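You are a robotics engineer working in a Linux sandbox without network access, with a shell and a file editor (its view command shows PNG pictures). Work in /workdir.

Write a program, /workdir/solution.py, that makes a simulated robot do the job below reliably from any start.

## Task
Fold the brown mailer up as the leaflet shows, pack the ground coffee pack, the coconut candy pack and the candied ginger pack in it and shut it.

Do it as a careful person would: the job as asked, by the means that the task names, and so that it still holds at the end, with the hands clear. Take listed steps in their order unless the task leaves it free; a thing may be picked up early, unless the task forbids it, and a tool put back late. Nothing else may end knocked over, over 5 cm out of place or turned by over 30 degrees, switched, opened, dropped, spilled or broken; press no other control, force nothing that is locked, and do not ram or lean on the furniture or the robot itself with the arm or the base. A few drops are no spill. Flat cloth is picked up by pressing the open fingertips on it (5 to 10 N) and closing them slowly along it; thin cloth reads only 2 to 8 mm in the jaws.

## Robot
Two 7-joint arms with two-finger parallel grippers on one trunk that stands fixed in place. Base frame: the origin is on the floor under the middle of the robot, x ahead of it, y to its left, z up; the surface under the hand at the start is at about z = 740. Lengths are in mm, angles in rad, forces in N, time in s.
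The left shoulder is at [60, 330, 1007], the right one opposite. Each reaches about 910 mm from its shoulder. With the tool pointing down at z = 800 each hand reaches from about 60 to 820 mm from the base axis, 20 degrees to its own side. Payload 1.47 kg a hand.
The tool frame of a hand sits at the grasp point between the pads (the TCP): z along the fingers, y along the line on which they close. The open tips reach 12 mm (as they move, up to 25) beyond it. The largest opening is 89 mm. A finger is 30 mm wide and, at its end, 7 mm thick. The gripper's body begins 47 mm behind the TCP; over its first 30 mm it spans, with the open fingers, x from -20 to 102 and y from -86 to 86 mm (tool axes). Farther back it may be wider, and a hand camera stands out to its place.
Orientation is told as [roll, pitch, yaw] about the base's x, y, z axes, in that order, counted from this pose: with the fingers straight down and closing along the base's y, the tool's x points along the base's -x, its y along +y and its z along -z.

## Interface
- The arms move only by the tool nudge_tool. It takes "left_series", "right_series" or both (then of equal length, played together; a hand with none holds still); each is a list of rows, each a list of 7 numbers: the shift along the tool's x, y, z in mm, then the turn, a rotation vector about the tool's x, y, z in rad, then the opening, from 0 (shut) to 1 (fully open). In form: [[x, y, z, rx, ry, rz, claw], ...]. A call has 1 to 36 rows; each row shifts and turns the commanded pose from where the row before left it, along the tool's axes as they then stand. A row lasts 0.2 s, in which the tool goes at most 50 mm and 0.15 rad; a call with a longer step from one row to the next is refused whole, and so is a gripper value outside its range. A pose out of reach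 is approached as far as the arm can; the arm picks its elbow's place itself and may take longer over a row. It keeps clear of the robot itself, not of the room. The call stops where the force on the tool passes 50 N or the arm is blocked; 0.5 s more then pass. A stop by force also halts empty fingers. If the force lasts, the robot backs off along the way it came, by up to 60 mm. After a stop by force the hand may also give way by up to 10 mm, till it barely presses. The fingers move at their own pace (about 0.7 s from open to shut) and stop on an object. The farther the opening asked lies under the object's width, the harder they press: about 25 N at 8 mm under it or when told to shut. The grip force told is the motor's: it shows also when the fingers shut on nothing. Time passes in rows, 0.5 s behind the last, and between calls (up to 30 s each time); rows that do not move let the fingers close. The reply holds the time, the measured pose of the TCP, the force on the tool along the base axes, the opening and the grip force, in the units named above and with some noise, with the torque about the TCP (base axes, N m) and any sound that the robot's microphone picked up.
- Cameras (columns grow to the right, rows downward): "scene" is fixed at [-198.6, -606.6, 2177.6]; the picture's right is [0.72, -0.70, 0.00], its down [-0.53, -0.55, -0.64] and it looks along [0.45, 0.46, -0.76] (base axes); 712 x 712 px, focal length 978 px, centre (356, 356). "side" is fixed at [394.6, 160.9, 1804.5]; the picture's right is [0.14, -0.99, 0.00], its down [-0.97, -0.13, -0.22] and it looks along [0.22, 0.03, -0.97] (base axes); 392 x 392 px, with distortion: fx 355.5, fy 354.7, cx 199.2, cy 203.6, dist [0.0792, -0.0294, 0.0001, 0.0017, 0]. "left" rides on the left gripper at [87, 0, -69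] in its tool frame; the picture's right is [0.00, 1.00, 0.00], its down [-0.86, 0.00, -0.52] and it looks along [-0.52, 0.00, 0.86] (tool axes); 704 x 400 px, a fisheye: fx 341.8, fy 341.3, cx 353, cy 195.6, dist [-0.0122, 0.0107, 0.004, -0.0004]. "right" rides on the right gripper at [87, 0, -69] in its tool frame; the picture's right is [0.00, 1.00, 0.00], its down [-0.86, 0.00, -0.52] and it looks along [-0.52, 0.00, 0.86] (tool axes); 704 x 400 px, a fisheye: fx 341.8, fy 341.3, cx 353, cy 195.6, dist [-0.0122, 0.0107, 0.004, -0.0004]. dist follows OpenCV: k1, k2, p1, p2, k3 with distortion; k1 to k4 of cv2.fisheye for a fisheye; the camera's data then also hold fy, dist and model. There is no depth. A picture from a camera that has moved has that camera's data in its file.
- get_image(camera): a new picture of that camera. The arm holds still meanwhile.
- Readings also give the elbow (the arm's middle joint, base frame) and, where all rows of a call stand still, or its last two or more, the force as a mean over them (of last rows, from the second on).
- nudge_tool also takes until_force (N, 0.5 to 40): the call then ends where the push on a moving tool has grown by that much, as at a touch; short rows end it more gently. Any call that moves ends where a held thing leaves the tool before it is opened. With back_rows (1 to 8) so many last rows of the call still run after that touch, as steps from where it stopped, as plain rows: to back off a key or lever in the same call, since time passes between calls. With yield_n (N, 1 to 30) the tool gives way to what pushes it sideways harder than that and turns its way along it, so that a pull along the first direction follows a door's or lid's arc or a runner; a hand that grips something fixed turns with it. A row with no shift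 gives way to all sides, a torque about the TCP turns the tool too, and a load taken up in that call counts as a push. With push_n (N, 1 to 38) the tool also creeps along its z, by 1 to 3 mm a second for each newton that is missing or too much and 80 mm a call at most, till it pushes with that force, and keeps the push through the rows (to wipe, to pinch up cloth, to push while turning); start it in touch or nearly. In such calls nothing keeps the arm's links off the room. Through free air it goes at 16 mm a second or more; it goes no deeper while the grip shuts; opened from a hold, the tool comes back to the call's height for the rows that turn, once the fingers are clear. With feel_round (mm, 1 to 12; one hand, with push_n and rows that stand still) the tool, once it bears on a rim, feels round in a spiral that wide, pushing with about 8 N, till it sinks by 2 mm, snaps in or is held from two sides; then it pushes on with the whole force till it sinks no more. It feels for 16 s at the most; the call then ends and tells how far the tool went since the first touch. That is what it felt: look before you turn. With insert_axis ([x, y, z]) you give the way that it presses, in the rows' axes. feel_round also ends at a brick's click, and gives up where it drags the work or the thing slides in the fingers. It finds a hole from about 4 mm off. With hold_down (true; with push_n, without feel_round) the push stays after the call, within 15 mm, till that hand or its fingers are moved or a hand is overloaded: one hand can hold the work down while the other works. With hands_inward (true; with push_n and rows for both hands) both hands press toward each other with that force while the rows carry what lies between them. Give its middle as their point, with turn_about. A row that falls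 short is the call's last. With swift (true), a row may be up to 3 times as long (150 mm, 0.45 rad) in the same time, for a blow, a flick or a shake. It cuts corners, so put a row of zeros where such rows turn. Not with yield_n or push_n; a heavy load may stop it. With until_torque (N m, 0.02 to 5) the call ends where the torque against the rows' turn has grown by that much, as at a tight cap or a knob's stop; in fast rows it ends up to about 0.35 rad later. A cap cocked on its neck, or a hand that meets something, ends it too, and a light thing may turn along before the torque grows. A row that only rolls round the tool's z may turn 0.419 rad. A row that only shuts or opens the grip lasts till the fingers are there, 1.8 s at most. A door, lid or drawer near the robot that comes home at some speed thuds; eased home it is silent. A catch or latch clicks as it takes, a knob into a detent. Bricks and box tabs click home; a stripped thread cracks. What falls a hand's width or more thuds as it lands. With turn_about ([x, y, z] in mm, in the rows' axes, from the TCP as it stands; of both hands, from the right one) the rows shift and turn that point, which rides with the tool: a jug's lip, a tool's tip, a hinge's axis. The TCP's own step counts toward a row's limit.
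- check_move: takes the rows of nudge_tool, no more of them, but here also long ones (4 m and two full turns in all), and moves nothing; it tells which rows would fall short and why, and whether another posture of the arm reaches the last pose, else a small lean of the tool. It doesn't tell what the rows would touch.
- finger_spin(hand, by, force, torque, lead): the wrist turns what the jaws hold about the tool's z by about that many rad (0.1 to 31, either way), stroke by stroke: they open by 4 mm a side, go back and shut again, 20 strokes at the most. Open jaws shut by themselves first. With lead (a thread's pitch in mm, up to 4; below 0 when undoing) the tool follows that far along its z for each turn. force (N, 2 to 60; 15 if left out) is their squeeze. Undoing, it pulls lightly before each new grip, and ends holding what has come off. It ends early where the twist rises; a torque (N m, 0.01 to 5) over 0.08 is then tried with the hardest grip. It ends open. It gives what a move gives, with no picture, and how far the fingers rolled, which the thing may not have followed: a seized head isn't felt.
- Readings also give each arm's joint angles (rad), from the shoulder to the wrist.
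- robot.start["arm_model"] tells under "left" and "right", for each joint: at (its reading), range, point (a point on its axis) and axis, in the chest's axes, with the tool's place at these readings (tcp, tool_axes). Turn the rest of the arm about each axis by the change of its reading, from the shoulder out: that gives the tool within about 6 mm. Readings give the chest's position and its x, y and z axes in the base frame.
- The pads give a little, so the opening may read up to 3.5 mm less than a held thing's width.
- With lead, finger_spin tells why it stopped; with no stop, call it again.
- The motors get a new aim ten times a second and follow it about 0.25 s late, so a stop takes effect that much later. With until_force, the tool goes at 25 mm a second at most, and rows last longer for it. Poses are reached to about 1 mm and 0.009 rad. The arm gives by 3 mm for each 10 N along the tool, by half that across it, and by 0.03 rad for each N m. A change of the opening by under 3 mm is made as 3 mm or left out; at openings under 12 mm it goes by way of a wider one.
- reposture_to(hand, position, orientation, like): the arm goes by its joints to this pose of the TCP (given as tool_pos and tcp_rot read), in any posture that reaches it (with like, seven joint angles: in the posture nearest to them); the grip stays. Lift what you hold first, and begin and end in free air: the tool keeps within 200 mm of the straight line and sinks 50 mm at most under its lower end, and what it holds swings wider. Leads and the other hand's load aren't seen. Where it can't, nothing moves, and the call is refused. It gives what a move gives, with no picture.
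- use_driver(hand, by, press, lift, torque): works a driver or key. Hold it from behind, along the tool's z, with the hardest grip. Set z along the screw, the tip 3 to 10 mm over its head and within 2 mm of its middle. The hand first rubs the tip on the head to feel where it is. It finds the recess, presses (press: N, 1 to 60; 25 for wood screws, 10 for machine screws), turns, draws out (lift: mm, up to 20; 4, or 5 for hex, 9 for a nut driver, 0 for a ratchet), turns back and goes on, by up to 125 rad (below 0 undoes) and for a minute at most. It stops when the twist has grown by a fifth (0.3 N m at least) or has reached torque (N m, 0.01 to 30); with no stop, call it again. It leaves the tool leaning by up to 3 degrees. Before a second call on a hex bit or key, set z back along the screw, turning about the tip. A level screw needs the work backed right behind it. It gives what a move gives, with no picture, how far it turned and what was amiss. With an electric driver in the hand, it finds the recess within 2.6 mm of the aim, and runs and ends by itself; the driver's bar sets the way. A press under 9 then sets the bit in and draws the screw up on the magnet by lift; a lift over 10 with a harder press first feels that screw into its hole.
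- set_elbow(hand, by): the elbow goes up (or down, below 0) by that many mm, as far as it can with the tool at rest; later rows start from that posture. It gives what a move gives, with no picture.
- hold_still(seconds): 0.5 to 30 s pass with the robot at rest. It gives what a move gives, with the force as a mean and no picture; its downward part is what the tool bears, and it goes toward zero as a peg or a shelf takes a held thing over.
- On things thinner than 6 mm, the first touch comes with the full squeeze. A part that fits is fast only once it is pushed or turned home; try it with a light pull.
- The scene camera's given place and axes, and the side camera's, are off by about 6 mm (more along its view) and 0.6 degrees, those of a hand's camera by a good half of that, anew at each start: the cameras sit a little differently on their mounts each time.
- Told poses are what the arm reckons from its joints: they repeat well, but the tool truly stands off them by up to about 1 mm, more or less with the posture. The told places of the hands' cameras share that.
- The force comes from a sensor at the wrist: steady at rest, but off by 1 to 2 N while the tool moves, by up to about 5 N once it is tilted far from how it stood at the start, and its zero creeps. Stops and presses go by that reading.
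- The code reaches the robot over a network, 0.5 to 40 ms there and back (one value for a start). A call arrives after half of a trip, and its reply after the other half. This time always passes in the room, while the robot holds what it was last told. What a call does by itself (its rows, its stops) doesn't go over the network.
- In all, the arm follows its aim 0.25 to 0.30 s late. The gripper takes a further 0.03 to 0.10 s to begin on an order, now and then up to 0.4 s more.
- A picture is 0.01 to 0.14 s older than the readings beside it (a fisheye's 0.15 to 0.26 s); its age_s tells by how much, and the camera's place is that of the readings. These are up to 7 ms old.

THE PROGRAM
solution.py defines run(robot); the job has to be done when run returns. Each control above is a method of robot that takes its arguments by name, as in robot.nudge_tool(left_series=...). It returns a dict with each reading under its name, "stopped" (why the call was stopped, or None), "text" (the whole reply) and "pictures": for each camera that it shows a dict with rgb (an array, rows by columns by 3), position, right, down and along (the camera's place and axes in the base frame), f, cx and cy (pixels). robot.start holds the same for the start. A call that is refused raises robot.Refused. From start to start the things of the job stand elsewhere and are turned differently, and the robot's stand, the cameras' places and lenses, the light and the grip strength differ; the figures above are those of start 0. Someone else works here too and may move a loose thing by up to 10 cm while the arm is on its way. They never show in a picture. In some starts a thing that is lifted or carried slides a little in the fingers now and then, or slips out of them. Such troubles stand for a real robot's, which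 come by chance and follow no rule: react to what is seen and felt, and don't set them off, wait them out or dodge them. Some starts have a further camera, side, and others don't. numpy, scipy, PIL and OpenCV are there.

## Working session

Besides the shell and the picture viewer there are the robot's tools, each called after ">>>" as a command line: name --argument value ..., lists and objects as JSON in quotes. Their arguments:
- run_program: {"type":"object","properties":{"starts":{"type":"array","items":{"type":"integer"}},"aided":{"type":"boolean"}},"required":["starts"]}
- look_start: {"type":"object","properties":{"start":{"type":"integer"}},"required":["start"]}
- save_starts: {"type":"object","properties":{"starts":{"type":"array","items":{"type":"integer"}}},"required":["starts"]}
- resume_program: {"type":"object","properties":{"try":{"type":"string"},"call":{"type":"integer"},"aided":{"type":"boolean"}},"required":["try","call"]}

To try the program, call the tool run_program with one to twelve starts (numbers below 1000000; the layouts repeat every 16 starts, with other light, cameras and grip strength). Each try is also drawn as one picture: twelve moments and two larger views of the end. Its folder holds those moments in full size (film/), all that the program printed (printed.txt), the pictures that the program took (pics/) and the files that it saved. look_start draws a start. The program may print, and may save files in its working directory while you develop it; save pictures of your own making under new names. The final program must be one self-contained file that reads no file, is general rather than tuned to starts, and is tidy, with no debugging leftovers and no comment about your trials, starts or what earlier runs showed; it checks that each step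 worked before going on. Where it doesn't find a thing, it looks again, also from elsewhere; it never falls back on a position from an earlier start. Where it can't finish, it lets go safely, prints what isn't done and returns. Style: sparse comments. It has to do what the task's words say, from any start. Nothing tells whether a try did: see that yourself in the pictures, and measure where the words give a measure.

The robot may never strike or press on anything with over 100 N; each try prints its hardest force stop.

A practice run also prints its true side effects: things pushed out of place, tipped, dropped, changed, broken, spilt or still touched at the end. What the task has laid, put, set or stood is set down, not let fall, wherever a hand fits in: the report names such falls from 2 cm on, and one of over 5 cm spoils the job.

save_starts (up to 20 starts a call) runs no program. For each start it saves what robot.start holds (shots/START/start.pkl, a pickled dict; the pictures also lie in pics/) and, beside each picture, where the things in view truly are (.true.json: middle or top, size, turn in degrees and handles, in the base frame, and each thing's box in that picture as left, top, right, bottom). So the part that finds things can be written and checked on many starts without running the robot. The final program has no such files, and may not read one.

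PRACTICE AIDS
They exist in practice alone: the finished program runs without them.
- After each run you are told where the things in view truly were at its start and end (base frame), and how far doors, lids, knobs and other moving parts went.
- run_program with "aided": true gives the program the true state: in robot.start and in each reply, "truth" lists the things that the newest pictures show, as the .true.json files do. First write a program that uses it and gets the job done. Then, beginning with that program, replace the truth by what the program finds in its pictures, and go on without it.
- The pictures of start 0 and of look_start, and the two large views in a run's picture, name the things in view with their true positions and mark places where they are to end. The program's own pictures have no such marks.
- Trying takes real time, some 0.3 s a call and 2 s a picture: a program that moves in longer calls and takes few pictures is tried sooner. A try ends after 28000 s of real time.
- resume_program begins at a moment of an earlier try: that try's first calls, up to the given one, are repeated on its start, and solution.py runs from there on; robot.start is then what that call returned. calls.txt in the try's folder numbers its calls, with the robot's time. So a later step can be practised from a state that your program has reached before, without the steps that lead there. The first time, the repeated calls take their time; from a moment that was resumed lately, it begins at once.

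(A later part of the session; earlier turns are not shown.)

```bash
cd /workdir; cat src/d_poses.py; cat src/z_dev.py
```

```text
# ---------------------------------------------------------------- poses at the mailer (s: -1 on its left, 1 on its right)

def leaning(side=0, front=0, camera=-Y):
    """Tool axes with the hand leaning out to the right and to the front by these angles."""
    return frame(vec(-np.tan(np.radians(side)), np.tan(np.radians(front)), -1), camera)


def between(at, knots, *tables):
    return [np.interp(at, knots, table) for table in tables]


def home(hand):
    return vec(390, -340 * SIDE[hand], 1020), yawed(hand, 45), None


def stroke(box, shift, turn, edge):
    """A drag of the blank part of the way: the hand, where it presses, where it ends and where the blank should.
    The card lags the fingers a little."""
    sites = [vec(u, 0, 3) for u in (-103, 0, 103)]
    if box.angles['back'] < 10:
        sites += [vec(u, v, 3) for u in (-70, 0, 70) for v in (78, 154)]
    options = []
    shift, turn = shift * min(1, 100 / max(np.linalg.norm(shift), 1)), np.clip(turn, -50, 50)
    for part, site, hand, camera in itertools.product((1, 0.7, 0.4), sites, SIDE, (X, -X, Y, -Y)):
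        goal = box.moved(0, 0, part * turn)
        goal = goal.moved(*(box.at(55 * Y) + part * shift - goal.at(55 * Y))[:2], 0)
        start, twist = box.tips(site, leaning(camera=camera), JAWS), part * turn / 0.75
        end = start[0] + (goal.at(site) - box.at(site)) / 0.85, rot(Z, twist) @ start[1], JAWS
        yaw = swing_and_yaw(hand, start[1])[1] - SIDE[hand] * vec(0, twist)
        far, near = max(stretch(hand, start), stretch(hand, end)), min(start[0][0], end[0][0]) - edge
        if far < 615 and near > 30 and 0 < yaw.min() and yaw.max() < 280:
            cost = max(far, 520) / 10 + abs(yaw - 110).max() / 20 - min(near, 70) / 4 - 100 * part
            options.append((cost, hand, start, end, goal))
    if not options:
        raise Trouble('the blank lies out of reach')
    return min(options, key=lambda option: option[0])[1:]


def pack_grips(pack, leans=(12,), widths=(44,)):
    """Grips on a pack: hand, pose with the jaws open, width between them, and how awkward it is."""
    for hand, lean, width, turn in itertools.product(SIDE, leans, widths, (0, 180)):
        across = pack.moved(0, 0, turn + 90 * (width > 44))
        pose = *across.tips(max(10, 3 + 15 * abs(sin(lean))) * Z, leaning(0, lean), width)[:2], min(width + 30, JAWS)
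        yaw, far = swing_and_yaw(hand, pose[1])[1], max(stretch(hand, pose), stretch(hand, backed(pose, 110)))
        if -10 < yaw < 300 and far < 615 and pack.origin[1] * SIDE[hand] < 60:
            yield hand, pose, width, abs(yaw) / 20 + abs(lean) / 3 + max(far, 560) / 5 + width / 5


def flank(box, point):
    """The shut fingers from the front, with their upper flank at this point."""
    R = leaning(0, 30)
    return box.tips(point - 15 * R[:, 0] * np.sign(R[2, 0]) + 18 * R[:, 2], R)


def under_front(box, angle):
    """Lifting the front wall and the base together, about the back crease."""
    return flank(box, vec(35, 52 - 157 * cos(angle) - 1.5 * sin(angle), 157 * sin(angle)))


def round_front(box, angle):
    along, normal = vec(0, -cos(angle), sin(angle)), vec(0, -sin(angle), -cos(angle))
    hinge = vec(35, -52, 1.5) + 1.5 * normal
    return flank(box, hinge + 53 * along) if angle < 60 else box.touch(hinge + 38 * along, normal, leaning(0, 30))


def round_back(box, angle):
    u, r, side = between(angle, (15, 45, 100, 112, 120, 128, 135), (125, 118, 112, 100, 60, 0, -20),
                         (118, 118, 115, 110, 90, 50, 38), (50, 50, 50, 40, 15, 0, 0))
    R = leaning(side, camera=Y)
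    along, normal = vec(0, cos(angle), sin(angle)), vec(0, sin(angle), -cos(angle))
    past_wing = max(0, R[:, 2] @ normal) * (140 - u) / sin(50)
    return box.touch(vec(u, 52, 1.5) + r * along + (1.5 + past_wing) * normal, normal, R)


def round_back_ear(box, s, angle):
    side, front, z, r, v = between(angle, (0, 50, 90, 130), (50, 48, 25, 5), (0, 12, 20, 18), (14, 16, 20, 22),
                                   (40, 37, 33, 33), (52, 52, 52, 57))
    along, normal = vec(s * cos(angle), -sin(angle), 0), vec(s * sin(angle), cos(angle), 0)
    return box.touch(vec(s * 100, v, z) + r * along + 1.5 * normal, normal, leaning(s * side, front))


def round_front_ear(box, s, angle):
    along, normal = vec(s * cos(angle), sin(angle), 0), vec(s * sin(angle), -cos(angle), 0)
    return box.touch(vec(s * 100, -52, 14) + 33 * along + 1.5 * normal, normal, leaning())


def round_wing(box, s, angle):
    side, front = between(angle, (0, 50, 90, 130, 160), (35, 35, 20, 5, 0), (0, 10, 18, 22, 25))
    along, normal = vec(s * cos(angle), -sin(angle), 0), vec(s * sin(angle), cos(angle), 0)
    return box.touch(vec(s * 92, 52, 112) + 38 * along + 1.5 * normal, normal, leaning(s * side, front))


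def inner_finger(box, s, corner, v, R, gap):
    """The pose with the inner finger's outer corner at this (distance from the middle, height)."""
    inward = R[:, 1] * np.sign(-s * R[0, 1])
    return box.tips(vec(s * corner[0], v, corner[1]) - (gap / 2 + 6) * inward, R, gap)


def raising_side(box, s, angle):
    side, front, v = between(angle, (20, 45, 60, 90), (30, 30, 32, 22), (0, 0, 5, 12), (-35, -25, -15, -3))
    along, normal = vec(cos(angle), sin(angle)), vec(sin(angle), -cos(angle))
    corner = vec(103, 1.5) + 1.5 * normal
    if angle < 60:
        corner += 112 * along + 22 * vec(-sin(side), -cos(side)) + 6 * vec(cos(side), -sin(side))
    else:
        corner += np.interp(angle, (60, 90), (90, 97)) * along + np.interp(angle, (60, 80), (6, 0)) * normal
    return inner_finger(box, s, corner, v, leaning(s * side, front), 0)


def on_inner_wall(angle, r):
    """A point on the inner wall and its normal, seen from the front, with it tipped this far over the outer one."""
    top = min(0.9 * angle, 88)
    along, normal = vec(-sin(angle), cos(angle)), vec(cos(angle), sin(angle))
    return vec(103 - 7 * sin(top), 54.5 + 7 * cos(top)) + r * along + 1.5 * normal, normal


def tipping_side(box, s, angle, r):
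    (u, z), (nu, nz) = on_inner_wall(angle, r)
    return box.touch(vec(s * u, -3, z), vec(s * nu, 0, nz), leaning(s * np.interp(angle, (0, 60), (26, 0)), 12))


def rolling_side(box, s, angle, gap):
    corner = on_inner_wall(angle, 36)[0] + vec(-6, 2)
    return inner_finger(box, s, corner, -3, leaning(s * np.interp(angle, (95, 115), (-6, 0)), 12), gap)


def pinching_side(box, s, gap):
    return box.tips(vec(s * (104.5 - gap / 2), -3, np.interp(gap, (10, 36), (14, 26))), leaning(0, 12), gap)


def wringing_side(box, s, lean, z):
    """The jaws lean inward on the double wall: the inner tip at its foot, the outer pad at its top."""
    gap = 10 * cos(lean) + (55 - z) * sin(lean)
    return *box.tips(vec(s * (94.5 + gap / 2), -3, z), leaning(-s * lean, 12), gap)[:2], 0


def lid_point(lid, tuck, along_lid, along_tuck=0, out=0):
    """A point of the lid, or of the tuck flap, that far outside its middle plane."""
    last = lid + tuck if along_tuck else lid
    return (vec(0, 52, 54.5) + along_lid * vec(0, -sin(lid), cos(lid)) + along_tuck * vec(0, -sin(last), cos(last))
            + out * vec(0, cos(last), sin(last)))


def on_tuck(box, lid, tuck, gap, r=22):
    return *box.tips(30 * X + lid_point(lid, tuck, 99, r), rot(X, lid + tuck) @ leaning(camera=X), 3)[:2], gap


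def behind_lid(box, lid):
    """The open jaws upright, with the rear fingertip on the lid's outside."""
    return box.tips(20 * X + lid_point(lid, 0, 82, 0, 1.5) - 37.5 * Y, leaning(camera=X), 75)


def astride(box, lid, tuck, along_lid):
    """The jaws astride the edge between lid and tuck flap, one fingertip on each."""
    rear, front = lid_point(lid, tuck, along_lid, 0, 1.5), lid_point(lid, tuck, 99, 33, 1.5)
    return box.tips(20 * X + (rear + front) / 2, frame(np.cross(rear - front, X), X), np.linalg.norm(rear - front))


def pushing_lid(box, z, lean, gap):
    """The rear fingertip at this height on the lid, the front one clear of the front wall."""
    R = rot(X, lean) @ leaning(camera=X)
    return box.tips(vec(20, gap - 60, z) + gap / 2 * R[:, 1], R, gap)


# ================================================================ development aids
import pickle, sys, traceback, time
np.set_printoptions(precision=1, suppress=True, linewidth=200)
NAMES = {'coffee pack': 'ground coffee pack', 'coconut pack': 'coconut candy pack', 'ginger pack': 'candied ginger pack', 'mailer': 'brown mailer'}
TRUTH, CALLS, JOB, LOOKS = {}, [-1], [], [0]
_note, _move, _locate = Arms.note, Arms.move, locate


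def short(n):
    return n.replace('brown mailer ', '').replace(' wall', '').replace('lid wing', 'wing').replace(' flap', '')


def log(*a):
    with open('log.txt', 'a') as f: print(f'[{CALLS[0]}]', *a, file=f)


def noted(self, reply):
    CALLS[0] += 1
    tr = reply.get('truth') or []
    if isinstance(tr, dict): tr = tr['things']
    for t in tr: TRUTH[short(t['name'])] = t | {'call': CALLS[0]}
    if 'text' in reply and CALLS[0] > 0:
        ex = [l for l in reply['text'].split('\n') if not l.startswith(('t:', 'left_', 'right_', 'chest', 'stopped')) and 'allow a turn' not in l and 'picture' not in l and 'stops so far' not in l and l.strip() not in ('', 'taken')]
        if ex: log('  note:', [e[:150] for e in ex])
        if reply.get('stopped'): log('  stop:', reply['stopped'][:90])
    return _note(self, reply)


def true_thing(name, since=4):
    t = TRUTH.get(NAMES[name])
    if not t: return None
    thing = Thing(name, *t['centre'][:2], t['yaw'])
    if name == 'mailer':
        thing = thing.folded({n: TRUTH[n]['now'] for n in MAILER if n in TRUTH and 'now' in TRUTH[n]})
        pts = [(vec(0, 0), t['centre'][:2])] + [(vec(*p), TRUTH[n]['pivot'][:2]) for n, p in (('front', (0, -51.5)), ('back', (0, 51.5)), ('left outer', (-103, 0)), ('right outer', (103, 0)))
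               if n in TRUTH and TRUTH[n]['call'] >= t['call'] - 3]
        if len(pts) > 2 and t['tilt'] < 2:
            A = [r for p, _ in pts for r in ([1, 0, *(rot(Z, t['yaw'] + 90)[:1, :2] @ p)], [0, 1, *(rot(Z, t['yaw'] + 90)[1:2, :2] @ p)])] + [[0, 0, 57.3]]
            b = [c for p, q in pts for c in vec(*q) - thing.at(vec(*p, 0))[:2]] + [0]
            d = np.linalg.lstsq(np.array(A), np.array(b), rcond=None)[0]
            thing = thing.moved(d[0], d[1], np.degrees(d[2]))
    return thing


def angles_text(angles, names=None):
    return ' '.join(f"{''.join(w[0] for w in n.split())}={v:.0f}" for n, v in angles.items() if abs(v) > 2.5 and (names is None or n in names))


def spied(thing, views, loose=(), *a, **k):
    t0 = time.time()
    found = _locate(thing, views, loose, *a, **k)
    share, true = locate.share, true_thing(thing.name)
    LOOKS[0] += 1
    pack = lambda t: t and (t.name, *t.origin[:2], t.yaw, t.angles)
    if SAVE:
        small = [(v.hand, {**v.picture, 'rgb': cv2.imencode('.png', v.picture['rgb'])[1]}) for v in views]
        pickle.dump(dict(views=small, tones=JOB[0].tones, mounts=dict(JOB[0].mounts), prior=pack(thing), loose=dict(loose), true=pack(true), args=(a, k), step=JOB[1]), open(f'look{LOOKS[0]:03d}.pkl', 'wb'))
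    text = f'look{LOOKS[0]} {thing.name} x{len(views)} share {share:.2f} '
    if found:
        text += f'{found.origin[:2]} {found.yaw:.1f} {angles_text(found.angles)}'
    if true:
        fresh = [n for n in MAILER if n in TRUTH and TRUTH[n]['call'] > CALLS[0] - 4]
        turn = found and wrap(2 * (found.yaw - true.yaw)) / 2
        text += (f' ERR {found.origin[:2] - true.origin[:2]} {turn:.1f}' if found else ' NONE') + f" TRUE {angles_text(true.angles, fresh)} tilt {TRUTH[NAMES[thing.name]]['tilt']}"
        if USE_TRUTH == 'all' or USE_TRUTH and (not found or found.moved(0, 0, true.yaw - found.yaw + turn).off(true) > (USE_TRUTH if thing.name == 'mailer' else 15)):
            text += ' USED TRUTH'
            found = true.folded({n: thing.angles[n] for n in true.angles if n not in fresh})
        elif USE_TRUTH and thing.name == 'mailer':
            found = found.folded({n: true.angles[n] if n in fresh else thing.angles[n] for n in true.angles})
    log(text)
    return found


def moved(self, ways, step=40, turn=0.13, wait=0, **options):
    out = _move(self, ways, step, turn, wait, **options)
    who = [f for f in traceback.extract_stack() if f.name not in ('moved', 'go', 'feel')][-1]
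    if JOB and step <= 15 and who.name not in ('bear', 'lift', 'release') and CHATTY:
        box = JOB[0].box
        text = ' '.join(f"{h[0]}:{box.axes.T @ (self.pose(h)[0] + self.pose(h)[1][:, 2] * reach(self.gap(h)) - box.origin)} F{box.axes.T @ self.force(h)} w{self.gap(h)}" for h in SIDE if h in ways or h in self.holding)
        if CHATTY > 1 and TRUTH and 'until_force' not in options:
            for c in ('scene', *ways): self.picture(c)
            m = TRUTH['brown mailer']
            text += f" | {m['centre']} {m['yaw']} {m['tilt']} " + angles_text(true_thing('mailer').angles, [n for n in MAILER if n in TRUTH and TRUTH[n]['call'] > CALLS[0] - 2])
        log(f"{who.name}:{who.lineno} t={self.last['t']:.0f}", text)
    return out


Arms.note, Arms.move, locate = noted, moved, spied


def remember(job, name):
    pack = lambda t: t and (t.name, *t.origin[:2], t.yaw, t.angles)
    state = dict(tones=job.tones, mounts=job.mounts, box=pack(job.box), edge=job.edge, packs={n: pack(p) for n, p in job.packs.items()}, step=name, aim=job.arms.aim, calls=CALLS[0])
    pickle.dump(state, open(f'state{CALLS[0]:04d}.pkl', 'wb'))


_manage, _steps, _calibrate, _coloured = Job.manage, Job.steps, Job.calibrate, coloured


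def snapshot(job):
    for c in ('scene', 'left', 'right'): job.arms.picture(c)
    if TRUTH:
        box = true_thing('mailer')
        log('  truth', box.origin[:2], f'{box.yaw:.1f}', angles_text(box.angles), [(n[:3], *np.int32(box.axes.T @ (vec(*TRUTH[NAMES[n]]['centre']) - box.origin)).tolist(), round(wrap(2 * (TRUTH[NAMES[n]]['yaw'] - box.yaw)) / 2)) for n in PACKS if NAMES[n] in TRUTH])


def managed(job, name, step, *details):
    JOB[:] = job, name
    remember(job, name)
    log(f"===== {name} t={job.arms.last['t']:.0f} edge {job.edge} clicks {job.arms.clicks}")
    if name == UNTIL: return False

    def watched(*details):
        try:
            step(*details)
        except Trouble as trouble:
            log('TROUBLE', trouble, [f'{f.name}:{f.lineno}' for f in traceback.extract_tb(sys.exc_info()[2])][1:5])
            snapshot(job)
            if not RETRY: raise SystemExit
            raise
        if step.__name__ == 'calibrate': log('mounts', job.mounts)
        if step.__name__ == 'pack': log('colour', [round(coloured(job.packs[details[0]], [v]), 2) for v in job.seen])
        if TRUTH and step.__name__ in ('pack', 'shut', 'roll_side'): snapshot(job)

    return _manage(job, name, watched, *details)


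def resumed(job):
    steps = _steps(job)
    if not RESUME: return steps
    state = pickle.load(open(RESUME, 'rb'))
    job.tones, job.mounts, job.edge = state['tones'], state['mounts'], state['edge']
    job.box, job.packs = Thing(*state['box']), {n: Thing(*p) for n, p in state['packs'].items()}
    CALLS[0] += state['calls']
    return steps[[s[0] for s in steps].index(state['step']):]


Job.manage, Job.steps, _run = managed, resumed, run


def run(robot):
    try:
        _run(robot)
    except SystemExit:
        pass
```

```bash
cd /workdir; cat src/e_job.py
```

```text
# ---------------------------------------------------------------- the job

def sweep(first, last, step):
    return np.linspace(first, last, 1 + int(np.ceil(abs(last - first) / step)))


class Job:
    def __init__(self, robot):
        self.arms = Arms(robot)
        self.tones = {hand: table_tone(self.arms.picture(hand)['rgb']) for hand in SIDE}
        self.mounts = {hand: np.zeros(6) for hand in SIDE}
        self.box, self.edge, self.packs, self.packed = Thing('mailer', 560, 0, 0), None, {}, []

    def views(self, poses):
        with suppress(Trouble):
            self.arms.move({hand: [pose] for hand, pose in poses.items()})
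        self.arms.move(dict.fromkeys(poses, [STAY]))
        return [View(hand, self.arms.picture(hand), self.tones[hand], self.mounts[hand]) for hand in poses]

    def overview(self, x):
        """Pictures of the whole table, first looking ahead and then to the sides."""
        return [view for place, yaw in (((max(x - 150, 300), 200, 1080), 0), ((x, 230, 1050), 90))
                for view in self.views({hand: (vec(1, -s, 1) * place, yawed(hand, yaw), 0) for hand, s in SIDE.items()})]

    def survey(self):
        box = locate(self.box, self.views(dict.fromkeys(SIDE, STAY)), (), 300, 300, 180) or self.box
        views = self.overview(np.clip(box.origin[0] - 30, 330, 620))
        box = locate(box, views, (), 300, 300, 180)
        if not box:
            raise Trouble('the blank is not to be seen')
        self.box = fit(box, views, (), self.mounts)[0]
        self.edge = table_edge(views[2:])
        for name in PACKS:
            self.find(name, views)

    def find(self, name, views=None):
        views = views or self.overview(self.edge + 130)
        self.packs[name] = locate(Thing(name, self.edge + 220, 0, 0), views, (), 200, 560, 90)
        if not self.packs[name]:
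            raise Trouble(f'the {name} is not to be seen')

    def calibrate(self):
        """Finds how the cameras sit, from the flat blank seen with each hand turned three ways."""
        box = self.look()
        views = []
        for point, lean, camera in ((vec(150, -60, 230), 0, -Y), (vec(150, 130, 210), 25, Y), (vec(130, 40, 220), 0, X)):
            views += self.views({hand: box.tips(point * vec(s, 1, 1), leaning(0, lean, camera * vec(s, 1, 1)))
                                 for hand, s in SIDE.items()})
        self.box = fit(box, views, (), self.mounts)[0]

    def look(self, hands=SIDE):
        """Finds the mailer again with the hands that are free, and returns it with its folds as they are seen."""
        loose = {name: 3 if angle == 90 else 8 if angle else 2 for name, angle in self.box.angles.items() if name != 'base'}
        x, y = self.box.faces().mean(0)[:2]
        for back, apart, z in ((110, 170, 980), (150, 240, 1080)):
            self.seen = self.views({hand: (vec(max(x - back, 240), y - SIDE[hand] * apart, z), DOWN, 0)
                                    for hand in hands if hand not in self.arms.holding})
            box = locate(self.box, self.seen, loose)
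            if box:
                self.box = box.folded(self.box.angles)
                return box
        raise Trouble('the mailer is not to be seen')

    def confirm(self, slack=7):
        """Looks whether the mailer is where it was taken hold of."""
        before = self.box
        if self.look().off(before) > slack:
            raise Trouble('the mailer has shifted')
        return self.box

    def expect(self, angles, slack):
        """Looks whether these folds have taken."""
        self.box = self.box.folded(angles)
        seen = self.look()
        for name, angle in angles.items():
            if seen.angles[name] < angle - slack:
                raise Trouble(f'the {name} stands at {seen.angles[name]:.0f} degrees only')

    # Packs

    def take(self, name, **choice):
        """Grips a pack, looking again on the way. Returns the hand and the pack as it lay."""
        a = self.arms
        for _ in range(6):
            grips = list(pack_grips(self.packs[name], **choice))
            if not grips:
                raise Trouble(f'the {name} lies out of reach')
            hand, pose, width, _ = min(grips, key=lambda grip: grip[3])
            guess = self.packs[name]
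            a.move({hand: [(None, None, pose[2])], OTHER[hand]: [home(OTHER[hand])]})
            pack = locate(guess, self.views({hand: backed(pose, 110)}), turn=90)
            if not pack:
                self.find(name)
                continue
            pack = self.packs[name] = pack.moved(0, 0, 180 * (abs(wrap(pack.yaw - guess.yaw)) > 90))
            if pack.off(guess) > 25:
                continue
            pose = along_with(pose, guess, pack)
            a.go(hand, backed(pose, 35))
            if not a.go(hand, pose, step=10, until_force=6):
                there = locate(pack, self.views({hand: STAY}), turn=90)
                if there and np.linalg.norm(there.origin - pack.origin) < 7:
                    a.jaws(hand, width - 3)
                    if a.grips(hand) and a.gap(hand) < width + 2:
                        return hand, pack
            a.jaws(hand, pose[2])
            a.go(hand, backed(pose, 110))
        raise Trouble(f'the {name} could not be gripped')

    def set_down(self, hand, pose):
        """Sets a pack on the table and leaves it. Returns whether it was still in the jaws."""
        a = self.arms
        a.go(hand, raised(pose, 27), raised(pose, 12), step=25)
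        a.go(hand, raised(pose, -2), step=2, until_force=3)
        held = a.grips(hand)
        a.release(hand, min(a.gap(hand) + 20, JAWS), 110)
        return held

    def park(self, name):
        """Sets a pack aside if it lies in the way or is hard to reach."""
        a, pack = self.arms, self.packs[name]
        middle = self.box.at(55 * Y)[1]
        if min(abs(pack.origin[1] - middle), abs(pack.origin[1])) > 300 and any(pack_grips(pack)):
            return
        hand, pack = self.take(name, leans=(12, 25, 35, -25, -35, -50), widths=(44, 70))
        y = np.clip(310 - SIDE[hand] * middle, 420, 460)
        spots = [vec(self.edge + x, -SIDE[hand] * (y + out), TABLE) for out, x in itertools.product((0, 100), (70, 170))]
        others = [self.packs[other].origin for other in PACKS if other != name]
        spot = max(spots, key=lambda spot: min(99, *(np.linalg.norm(spot - other) for other in others)))
        grip = a.aim[hand]
        a.go(hand, raised(grip, 27), step=25)
        held = self.set_down(hand, shifted(grip, spot - pack.origin))
        self.packs[name] = pack.moved(*(spot - pack.origin)[:2], 0)
        if not held:
            self.find(name)
            raise Trouble(f'the {name} slipped')

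    def pack(self, name, u):
        a = self.arms
        hand, pack = self.take(name)
        grip = a.aim[hand]

        def holding(*point):
            return *self.box.tips(vec(*point), leaning(0, 12), 44)[:2], None

        beside = holding(SIDE[hand] * 240, -10, 40)
        a.go(hand, raised(grip, 27), beside, step=30)
        self.look([OTHER[hand]])
        if not a.grips(hand):
            a.go(hand, raised(beside, 150))
            self.find(name)
            raise Trouble(f'the {name} slipped')
        end, over = holding(u, 3, 13), holding(0.85 * u, 3, 13)
        a.go(hand, raised(beside, 45), backed(over, 72), backed(over, 62), step=25)
        if not a.go(hand, backed(over, 12), raised(end, 10), step=10, until_force=6):
            a.go(hand, raised(end, -3), step=2, until_force=3)
        if a.pose(hand)[0][2] > end[0][2] + 12:
            a.go(hand, backed(over, 72), raised(beside, 45), step=25)
            self.set_down(hand, grip)
            raise Trouble(f'the {name} did not go in')
        a.jaws(hand, 48)
        a.go(hand, raised(end, 18), backed(over, 40), backed(over, 110), step=20)
        self.look()
        self.packs[name] = Thing(name, *self.box.at(vec(u, 3, 0))[:2], self.box.yaw)
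        if coloured(self.packs[name], self.seen) < 0.2:
            raise Trouble(f'the {name} is not in its place')

    # Holding and moving the mailer

    def slide_to_edge(self):
        """Drags the blank till its front wall overhangs the table's edge."""
        a = self.arms
        for _ in range(16):
            box = self.look()
            turn, shift = wrap(-90 - box.yaw), vec(self.edge + 108, 0, TABLE) - box.at(55 * Y)
            if abs(turn) < 5 and abs(box.origin[0] - self.edge - 53) < 9 and abs(shift[1]) < 45:
                return
            shift[1] -= np.clip(shift[1], -25, 25)
            hand, start, end, goal = stroke(box, shift, turn, self.edge)
            a.move({hand: [raised(start, 130), raised(start, 30)], OTHER[hand]: [home(OTHER[hand])]})
            a.press(hand, start, 10)
            a.go(hand, shifted(end, a.aim[hand][0] - start[0]), step=12, turn=0.08)
            self.box = goal.folded(self.box.angles)
            a.lift(hand, 130)
        raise Trouble('the blank could not be brought to the edge')

    def hold_down(self, u, v, R=leaning(-20, 0, -X), gap=0, push=25):
        """The left hand presses a flat panel on the table."""
        pose = self.box.tips(vec(u, v, 3 + 15 * abs(R[2, 0]) + (gap / 2 + 6) * abs(R[2, 1])), R, gap)
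        self.arms.go('left', raised(pose, 110), raised(pose, 30))
        self.arms.press('left', pose, push)
        return self.confirm()

    def pinch(self, hand, point, R, gap, push, most):
        """Grips a wall from above and holds the mailer down by it."""
        a, pose = self.arms, (*self.box.tips(point, R, 6)[:2], gap)
        a.go(hand, backed(pose, 110), backed(pose, 42))
        a.feel(hand, pose)
        a.jaws(hand, 0)
        if a.gap(hand) < 1.5:
            raise Trouble('the jaws missed the wall')
        a.bear(hand, push, most)

    def hold_side(self, hand):
        self.pinch(hand, vec(SIDE[hand] * 99.5, -15, 34), leaning(0, 20), 28, 5, 4)
        return self.confirm()

    def carry(self, hand, behind_edge, y, yaw):
        goal = Thing('mailer', self.edge + behind_edge, y, yaw, self.box.angles)
        self.arms.go(hand, along_with(self.arms.aim[hand], self.box, goal), step=10, turn=0.05)
        self.box = goal
        return self.confirm(12)

    # Folding. The card springs back, so each crease is bent well past its angle and held there a while.

    def reach_under_front(self):
        a, below, aside = self.arms, flank(self.box, vec(35, -108, -5)), flank(self.box, vec(35, -130, -5))
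        a.go('right', raised(aside, 120), raised(aside, 35))
        a.feel('right', aside)
        a.go('right', below)
        return below, aside

    def bend_back(self, first, most, seconds):
        a, box = self.arms, self.box
        aside, clear = 55 * box.axes[:, 0], box.tips(vec(240, 20, 140), leaning(35, 0, Y))
        a.go('right', clear, shifted(round_back(box, first), aside + 60 * Z), shifted(round_back(box, first), aside))
        a.go('right', *(round_back(box, t) for t in sweep(first, most, 4.5)), step=12, wait=seconds)
        a.go('right', *(round_back(box, t) for t in sweep(most, 0.45 * most, 4.5)),
             shifted(round_back(box, 0.45 * most), aside), step=14)
        a.go('right', clear)

    def start_back(self):
        """Lifts the base about the back crease, so that the back wall will stand off the table, and bends that on."""
        a = self.arms
        self.slide_to_edge()
        if self.box.angles['back'] < 20:
            box = self.hold_down(-15, 78)
            way_in = self.reach_under_front()
            a.go('right', *(under_front(box, t) for t in sweep(0, 65, 5)), step=10, wait=2)
            a.go('right', *(under_front(box, t) for t in sweep(60, 0, 5)), *way_in, step=15)
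            a.go('right', raised(way_in[1], 30), box.tips(vec(200, -140, 130), leaning(0, 30)))
            a.lift('left', 70)
            self.box = box.folded({'back': 30})
        self.hold_down(-15, -25, leaning(-10, 25, -X))
        self.bend_back(15, 110, 2)
        a.lift('left', 70)
        self.expect({'back': 55}, 15)

    def fold_front(self):
        a = self.arms
        self.slide_to_edge()
        box = self.hold_down(-15, 10)
        self.reach_under_front()
        a.go('right', *(round_front(box, t) for t in sweep(0, 146, 10)), step=6, wait=7)
        a.go('right', *(round_front(box, t) for t in sweep(130, 60, 10)), step=8)
        a.go('right', box.tips(vec(200, -130, 120), leaning(0, 30)))
        a.lift('left', 90)
        self.expect({'front': 82}, 10)

    def fold_back(self):
        self.hold_down(-185, 0, gap=76, push=30)
        self.bend_back(45, 146, 7)
        self.arms.lift('left', 120)
        self.expect({'back': 80}, 10)

    def fold_ears(self, hand):
        a, s, holder = self.arms, SIDE[hand], OTHER[hand]
        a.go(holder, self.box.tips(vec(-s * 140, -55, 150), leaning(camera=-s * X), 34))
        self.pinch(holder, vec(-s * 65, -53, 20), leaning(camera=-s * X), 34, 4, 2)
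        box = self.confirm()
        aside = shifted(round_back_ear(box, s, -18), 50 * s * box.axes[:, 0])
        a.go(hand, raised(aside, 100), aside)
        a.go(hand, *(round_back_ear(box, s, t) for t in sweep(-15, 160, 10)), step=8, wait=2)
        a.go(hand, *(round_back_ear(box, s, t) for t in sweep(160, 60, 10)), box.tips(vec(s * 150, 0, 80), leaning(s * 20)), step=12)
        a.go(hand, raised(round_front_ear(box, s, -25), 66), round_front_ear(box, s, -25))
        a.go(hand, *(round_front_ear(box, s, t) for t in sweep(-25, 160, 10)), step=8, wait=2)
        a.go(hand, *(round_front_ear(box, s, t) for t in sweep(160, 60, 10)), box.tips(vec(s * 160, -30, 90), leaning()), step=12)
        a.release(holder, by=130)
        self.expect({hand + ' front ear': 88, hand + ' back ear': 86, 'back': 74}, 12)

    def roll_side(self, hand):
        """Raises the outer wall over the ears, rolls the inner one down behind them and presses its tab home."""
        a, s, holder = self.arms, SIDE[hand], OTHER[hand]
        if self.box.angles[holder + ' outer']:
            self.hold_side(holder)
        else:
            # Pushing the other ears' tips down stands both long walls upright.
            self.pinch(holder, vec(-s * 100, 3.5, 24), leaning(0, 10), 40, 27, 25)
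            a.bear(holder, 10)
            self.box = self.box.folded({name: 90 for name in MAILER if 'front' in name or 'back' in name})
            self.confirm()
        box = self.carry(holder, 25, -10 * s + 10, -90 - 12 * s)
        below, aside = (shifted(raising_side(box, s, 0), box.axes @ vec(s * out, 0, -5)) for out in (3, 25))
        a.go(hand, raised(aside, 100), raised(aside, 35))
        a.feel(hand, aside)
        a.go(hand, below, *(raising_side(box, s, t) for t in sweep(0, 90, 6)), step=10)
        a.go(hand, *(tipping_side(box, s, t, 18) for t in sweep(0, 105, 5)), step=8, wait=3)
        a.go(hand, tipping_side(box, s, 90, 18), tipping_side(box, s, 88, 36),
             *(rolling_side(box, s, 90, gap) for gap in sweep(0, 60, 10)), step=4)
        a.go(hand, *(rolling_side(box, s, t, np.interp(t, (115, 130, 140), (60, 46, 38))) for t in sweep(95, 140, 5)), step=8)
        a.go(hand, *(pinching_side(box, s, gap) for gap in (32, 28, 22, 18)), step=8, wait=0.4)
        a.go(hand, wringing_side(box, s, 5, 22), step=3, wait=0.8)
        a.go(hand, wringing_side(box, s, 14, 16), step=2, turn=0.03)
        a.bear(hand, 28, 12)
        a.release(hand, 34)
        top = box.tips(vec(s * 98.5, 0, 60), leaning(0, 12))
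        a.go(hand, raised(top, 15), wait=0.4)
        a.press(hand, top, 22)
        a.lift(hand, 30)
        self.expect({hand + ' outer': 90, hand + ' top': 90, hand + ' inner': 90}, 12)
        a.release(holder)
        self.look()

    def straighten(self):
        self.hold_side('left')
        self.carry('left', 75, 0, -90)
        self.arms.release('left')

    def fold_wing(self, hand):
        a, s = self.arms, SIDE[hand]
        box = self.hold_side(OTHER[hand])
        aside = shifted(round_wing(box, s, -20), 40 * s * box.axes[:, 0])
        a.go(hand, raised(aside, 40), aside)
        a.go(hand, *(round_wing(box, s, t) for t in sweep(-20, 185, 10)), step=8, wait=7)
        a.go(hand, *(round_wing(box, s, t) for t in sweep(185, 75, 10)), box.tips(vec(s * 160, -20, 150), leaning(s * 20, 10)), step=12)
        a.release(OTHER[hand], 28)
        self.expect({hand + ' wing': 101}, 12)

    def crease_tuck(self):
        a = self.arms
        box = self.hold_side('left')
        a.go('right', box.tips(vec(200, 0, 240), leaning(camera=X), 40), on_tuck(box, 0, 0, 40, 75))
        a.feel('right', on_tuck(box, 0, 0, 40))
        a.jaws('right', 0)
        a.go('right', *(on_tuck(box, -t / 7.5, t, 0) for t in sweep(0, 112, 7)), step=10, wait=7)
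        a.go('right', *(on_tuck(box, t / 3 - 15, 112 - t, 0) for t in sweep(0, 45, 5)), step=10)
        a.jaws('right', 30)
        a.go('right', on_tuck(box, 0, 67, 30, 70), step=15)
        a.go('right', box.tips(vec(140, -50, 230), leaning(camera=X)))
        a.release('left', 28)
        self.expect({'tuck': 64}, 15)

    def shut(self):
        """Tips the lid, squeezes the tuck flap under it till it hangs behind the front wall, and pushes the lid home."""
        a = self.arms
        top = self.box.tips(vec(-97, -10, 61), leaning(-65))
        a.go('left', raised(backed(top, 80), 60), raised(backed(top, 20), 15))
        a.press('left', top, 20)
        box = self.confirm()
        first = box.angles['lid'] - 8
        a.go('right', box.tips(vec(170, -40, 240), leaning(camera=X), 75), raised(behind_lid(box, first), 70))
        a.go('right', behind_lid(box, first), step=20)
        a.go('right', *(behind_lid(box, t) for t in sweep(first, 52, 5)), step=8)
        a.go('right', astride(box, 52, 60, 82), step=4, wait=0.6)
        for state in ((52, 80, 74), (52, 95, 66), (52, 105, 60), (53, 114, 56), (61, 114, 54), (68, 110, 53)):
            a.go('right', astride(box, *state), step=3, turn=0.04, wait=0.2)
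        gap = a.aim['right'][2]
        a.go('right', pushing_lid(box, 71, 12, gap), step=3, turn=0.04)
        a.lift('left', 15)
        a.go('left', backed(a.aim['left'], 60))
        a.go('right', *(pushing_lid(box, z, lean, gap) for z, lean in ((62, 7), (55, 0), (51, 0))), step=3, turn=0.04, wait=1)
        a.go('right', raised(a.aim['right'], 15), step=3)
        a.go('right', box.tips(vec(60, -20, 150), leaning(camera=X), gap))
        self.expect({'lid': 90, 'tuck': 90, 'left wing': 90, 'right wing': 90}, 5)

    def steps(self):
        return [
            ('find the things', self.survey),
            *((f'set the {name} aside', self.park, name) for name in PACKS),
            ('bring the blank to the edge', self.slide_to_edge),
            ('set up the cameras', self.calibrate),
            ('crease the back wall', self.start_back),
            ('fold the front wall', self.fold_front),
            ('fold the back wall', self.fold_back),
            *((f'fold the {hand} ears', self.fold_ears, hand) for hand in SIDE),
            *((f'fold the {hand} side', self.roll_side, hand) for hand in SIDE),
            ('set the mailer straight', self.straighten),
            *((f'put the {name} in', self.pack, name, u) for name, u in zip(PACKS, (-59, 59, 0))),
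            *((f'fold the {hand} wing', self.fold_wing, hand) for hand in SIDE),
            ('crease the tuck flap', self.crease_tuck),
            ('shut the lid', self.shut),
        ]

    def manage(self, name, step, *details):
        for attempt in range(3):
            try:
                if attempt and self.edge:
                    self.look()
                step(*details)
                return True
            except Trouble as trouble:
                print(f'Trying to {name}: {trouble}')
                self.arms.back_off()
        return False


def run(robot):
    job = Job(robot)
    left = job.steps()
    while left and job.manage(*left[0]):
        left.pop(0)
    print('Not done: ' + ', '.join(step[0] for step in left) if left else 'The mailer is packed and shut.')
```

```bash
cd /workdir; cat src/b_see.py
```

```text
# ---------------------------------------------------------------- seeing

def ramp(values, low, high):
    return np.clip((values - low) / (high - low), 0, 1)


def tones(rgb):
    """Log of red over green, of blue over green, and of green."""
    r, g, b = np.log(cv2.GaussianBlur(rgb.astype(np.float32), (0, 0), 0.7) + 4).transpose(2, 0, 1)
    return np.dstack([r - g, b - g, g])


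def table_tone(rgb):
    """The middling tone among the bright greenish pixels."""
    found = tones(rgb).reshape(-1, 3)
    return np.median(found[(found[:, 0] < 0.03) & (found[:, 2] > np.percentile(found[:, 2], 60))], 0)


def hulls(mask):
    """The mask with its patches made convex, which takes in a pale label."""
    out = np.zeros(mask.shape, np.float32)
    for patch in cv2.findContours(mask.astype(np.uint8), cv2.RETR_EXTERNAL, cv2.CHAIN_APPROX_SIMPLE)[0]:
        if cv2.contourArea(patch) > 20:
            cv2.fillConvexPoly(out, cv2.convexHull(patch), 1)
    return cv2.GaussianBlur(out, (0, 0), 0.7)


class View:
    """A hand camera's picture, sorted by its colours as they differ from the table's."""

    def __init__(self, hand, picture, table, mount):
        self.hand, self.picture = hand, picture
        self.seat(mount)
        red, blue, light = (tones(picture['rgb']) - table).transpose(2, 0, 1)
        brown, pink = (0.79 * red - 0.61 * blue) / 0.356, (0.61 * red + 0.79 * blue) / 0.2
        card = ramp(brown, 0, 1) * ramp(pink, 1, 0) * (light > -1.7)
        green = hulls((pink < -0.9) & (blue < -0.12) & (light > -1.7))
        self.table = ramp(np.hypot(brown, 1.2 * pink), 1, 0) * (light > -1.1) * (1 - green)
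        self.ground = self.table + ramp(pink, 0, 1) * (brown > 0.8) * (light > -0.8)
        self.solid = np.maximum(card, green)
        self.colour = {
            'mailer': card,
            'coffee pack': hulls((card > 0.5) & (brown > 1.25) & (brown < 2.25) & (light < -0.55)),
            'coconut pack': green,
            'ginger pack': hulls((brown > 2) & (light > -0.75)),
        }

    def seat(self, mount):
        """Corrects the camera's told place by a shift and a turn in its own axes."""
        told = np.column_stack([self.picture[k] for k in ('right', 'down', 'along')])
        self.eye = self.picture['position'] + told @ mount[:3]
        self.axes = told @ Rotation.from_rotvec(np.radians(mount[3:])).as_matrix()

    def pixels(self, points):
        c = self.picture
        x, y, z = np.moveaxis((points - self.eye) @ self.axes, -1, 0)
        r = np.hypot(x, y) + 1e-9
        angle = np.minimum(np.arctan2(r, z), 1.5)
        scale = angle * (1 + sum(k * angle ** (2 * i + 2) for i, k in enumerate(c['dist']))) / r
        return c['cy'] + c['fy'] * y * scale, c['cx'] + c['f'] * x * scale

    def read(self, layer, points):
        return ndimage.map_coordinates(layer, self.pixels(points), order=1)

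    def border(self, points, out, span):
        """At what multiple of `out` from each point a thing gives way to the ground; nan where none does."""
        steps = np.linspace(-span, span, 21)
        band = max(2, span / 6) * vec(0.5, 1, 1.5)
        at = points[:, None, None] + out[:, None, None] * (steps[:, None] + np.r_[-band, band])[..., None]
        score = self.read(self.solid, at[:, :, :3]).mean(2) * self.read(self.ground, at[:, :, 3:]).mean(2)
        best = (score - 0.15 * abs(steps) / span).argmax(1)
        peak = score[np.arange(len(best)), best]
        weight = np.maximum(score - 0.6 * peak[:, None], 0) * (abs(steps - steps[best, None]) < 2 * band[1]) + 1e-9
        return np.where((peak > 0.4) & (best % 20 > 0), weight @ steps / weight.sum(1), np.nan)

    def outline(self, thing, span):
        """The rim points found on a thing's outline, the planes through the eye in which they were seen, and how
        many ought to have been found."""
        points, runs = thing.rims()
        out = np.cross(points - self.eye, runs)
        out /= np.linalg.norm(out, axis=1)[:, None]
        side = thing.covers(self.eye, points - 0.5 * out) * 1 - thing.covers(self.eye, points + 0.5 * out)
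        out *= side[:, None] * np.linalg.norm(points - self.eye, axis=1)[:, None] / self.picture['f']
        index = np.flatnonzero(~thing.covers(self.eye, points + 5 * out) & (side != 0))
        points, runs, out, side = points[index], runs[index], out[index], side[index, None]
        found = self.border(points, out, span)
        seen = np.isfinite(found)
        shown = np.minimum(*(self.read(self.solid + self.ground, points + by * out) for by in (-3, 3))) > 0.6
        planes = (np.cross(points + found[:, None] * out - self.eye, runs) * side)[seen]
        return index[seen], planes / np.linalg.norm(planes, axis=1)[:, None] @ self.axes, np.sum(shown | seen)


def fit(thing, views, loose=(), mounts=()):
    """Moves a thing, bends its loose panels (name: how far it may be off) and reseats the cameras whose mounts are
    given, till its outline lies on that in the pictures. Also returns the share of the outline that agrees."""
    loose = dict(loose)
    doubt = vec(40, 40, 20, *loose.values(), *[3, 3, 3, 0.4, 0.4, 0.4] * len(mounts))

    def state(x):
        for hand, mount in zip(mounts, x[3 + len(loose):].reshape(-1, 6)):
            mounts[hand] = mount
        for view in views if mounts else ():
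            view.seat(mounts[view.hand])
        return thing.moved(*x[:3]).folded({name: thing.angles[name] + by for name, by in zip(loose, x[3:])})

    def misses(x):
        points = state(x).rims()[0]
        rays = [(points[index] - view.eye) @ view.axes for view, (index, _, _) in zip(views, seen)]
        return np.concatenate([view.picture['f'] * np.sum(ray * planes, 1) / np.linalg.norm(ray, axis=1)
                               for view, ray, (_, planes, _) in zip(views, rays, seen)])

    x = np.zeros(len(doubt))
    for span in (16, 10, 6, 4, 4):
        seen = [view.outline(state(x), span) for view in views]
        miss = misses(x)
        slope = np.column_stack([(misses(x + 0.05 * d) - miss) / 0.05 for d in np.eye(len(x))])
        step = np.zeros(len(x))
        for scale in span * vec(0.6, 0.4, 0.3, 0.3, 0.3):
            weighted = slope.T * 0.5 / (1 + ((miss + slope @ step) / scale) ** 2) ** 2
            step = np.linalg.solve(weighted @ slope + np.diag(doubt ** -2), -weighted @ miss - x / doubt ** 2)
        x += step
    least = 16 if thing.shape is PACK else 50
    return state(x), np.sum(abs(misses(x)) < 2) / max(sum(s[2] for s in seen), least)


def search(thing, views, x, y, turn):
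    """The place, within these spans, where a thing lies best on its colour in the pictures."""
    step = 10 if thing.shape is PACK else 16
    points = thing.faces() - thing.origin
    shifts = np.mgrid[-x:x + 1:step, -y:y + 1:step, :1].reshape(3, -1).T
    layers = [view.colour[thing.name] - 0.7 * view.ground for view in views]
    best = []
    for yaw in np.arange(-turn, turn + 1, 160 / step):
        at = thing.origin + shifts[:, None] + points @ rot(Z, yaw).T
        score = sum(view.read(layer, at).sum(1) for view, layer in zip(views, layers))
        best.append((score.max(), *shifts[score.argmax(), :2], yaw))
    return thing.moved(*max(best)[1:])


def coloured(thing, views):
    """The share of a thing's face that shows its colour, in the picture that shows most."""
    return max(view.read(view.colour[thing.name], thing.faces()).mean() for view in views)


def locate(thing, views, loose=(), x=120, y=120, turn=40):
    """A thing where it was expected or, failing that, within these spans; None if it isn't seen."""
    fits = [fit(thing, views, loose)]
    locate.share = fits[0][1]
    if fits[0][1] > 0.7 and fits[0][0].off(thing) < 20:
        return fits[0][0]
    near = search(thing, views, x, y, turn)
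    fits += [fit(near.moved(0, 0, by), views, loose) for by in range(0, 180, 30 if thing.shape is PACK else 180)]
    found, share = max(fits, key=lambda f: f[1] * (coloured(f[0], views) > 0.5))
    locate.share = share
    return found if share > 0.25 and coloured(found, views) > 0.5 else None


def table_edge(views):
    """The x at which the table begins, from cameras that are over it."""
    grid = np.moveaxis(np.mgrid[150:750:2, -500:501:20, TABLE:TABLE + 1], 0, -1)
    votes = sum(view.read(2 * view.table + view.solid - 1, grid).sum((1, 2)) for view in views)
    return 151 + 2 * np.argmin(np.cumsum(votes))
```

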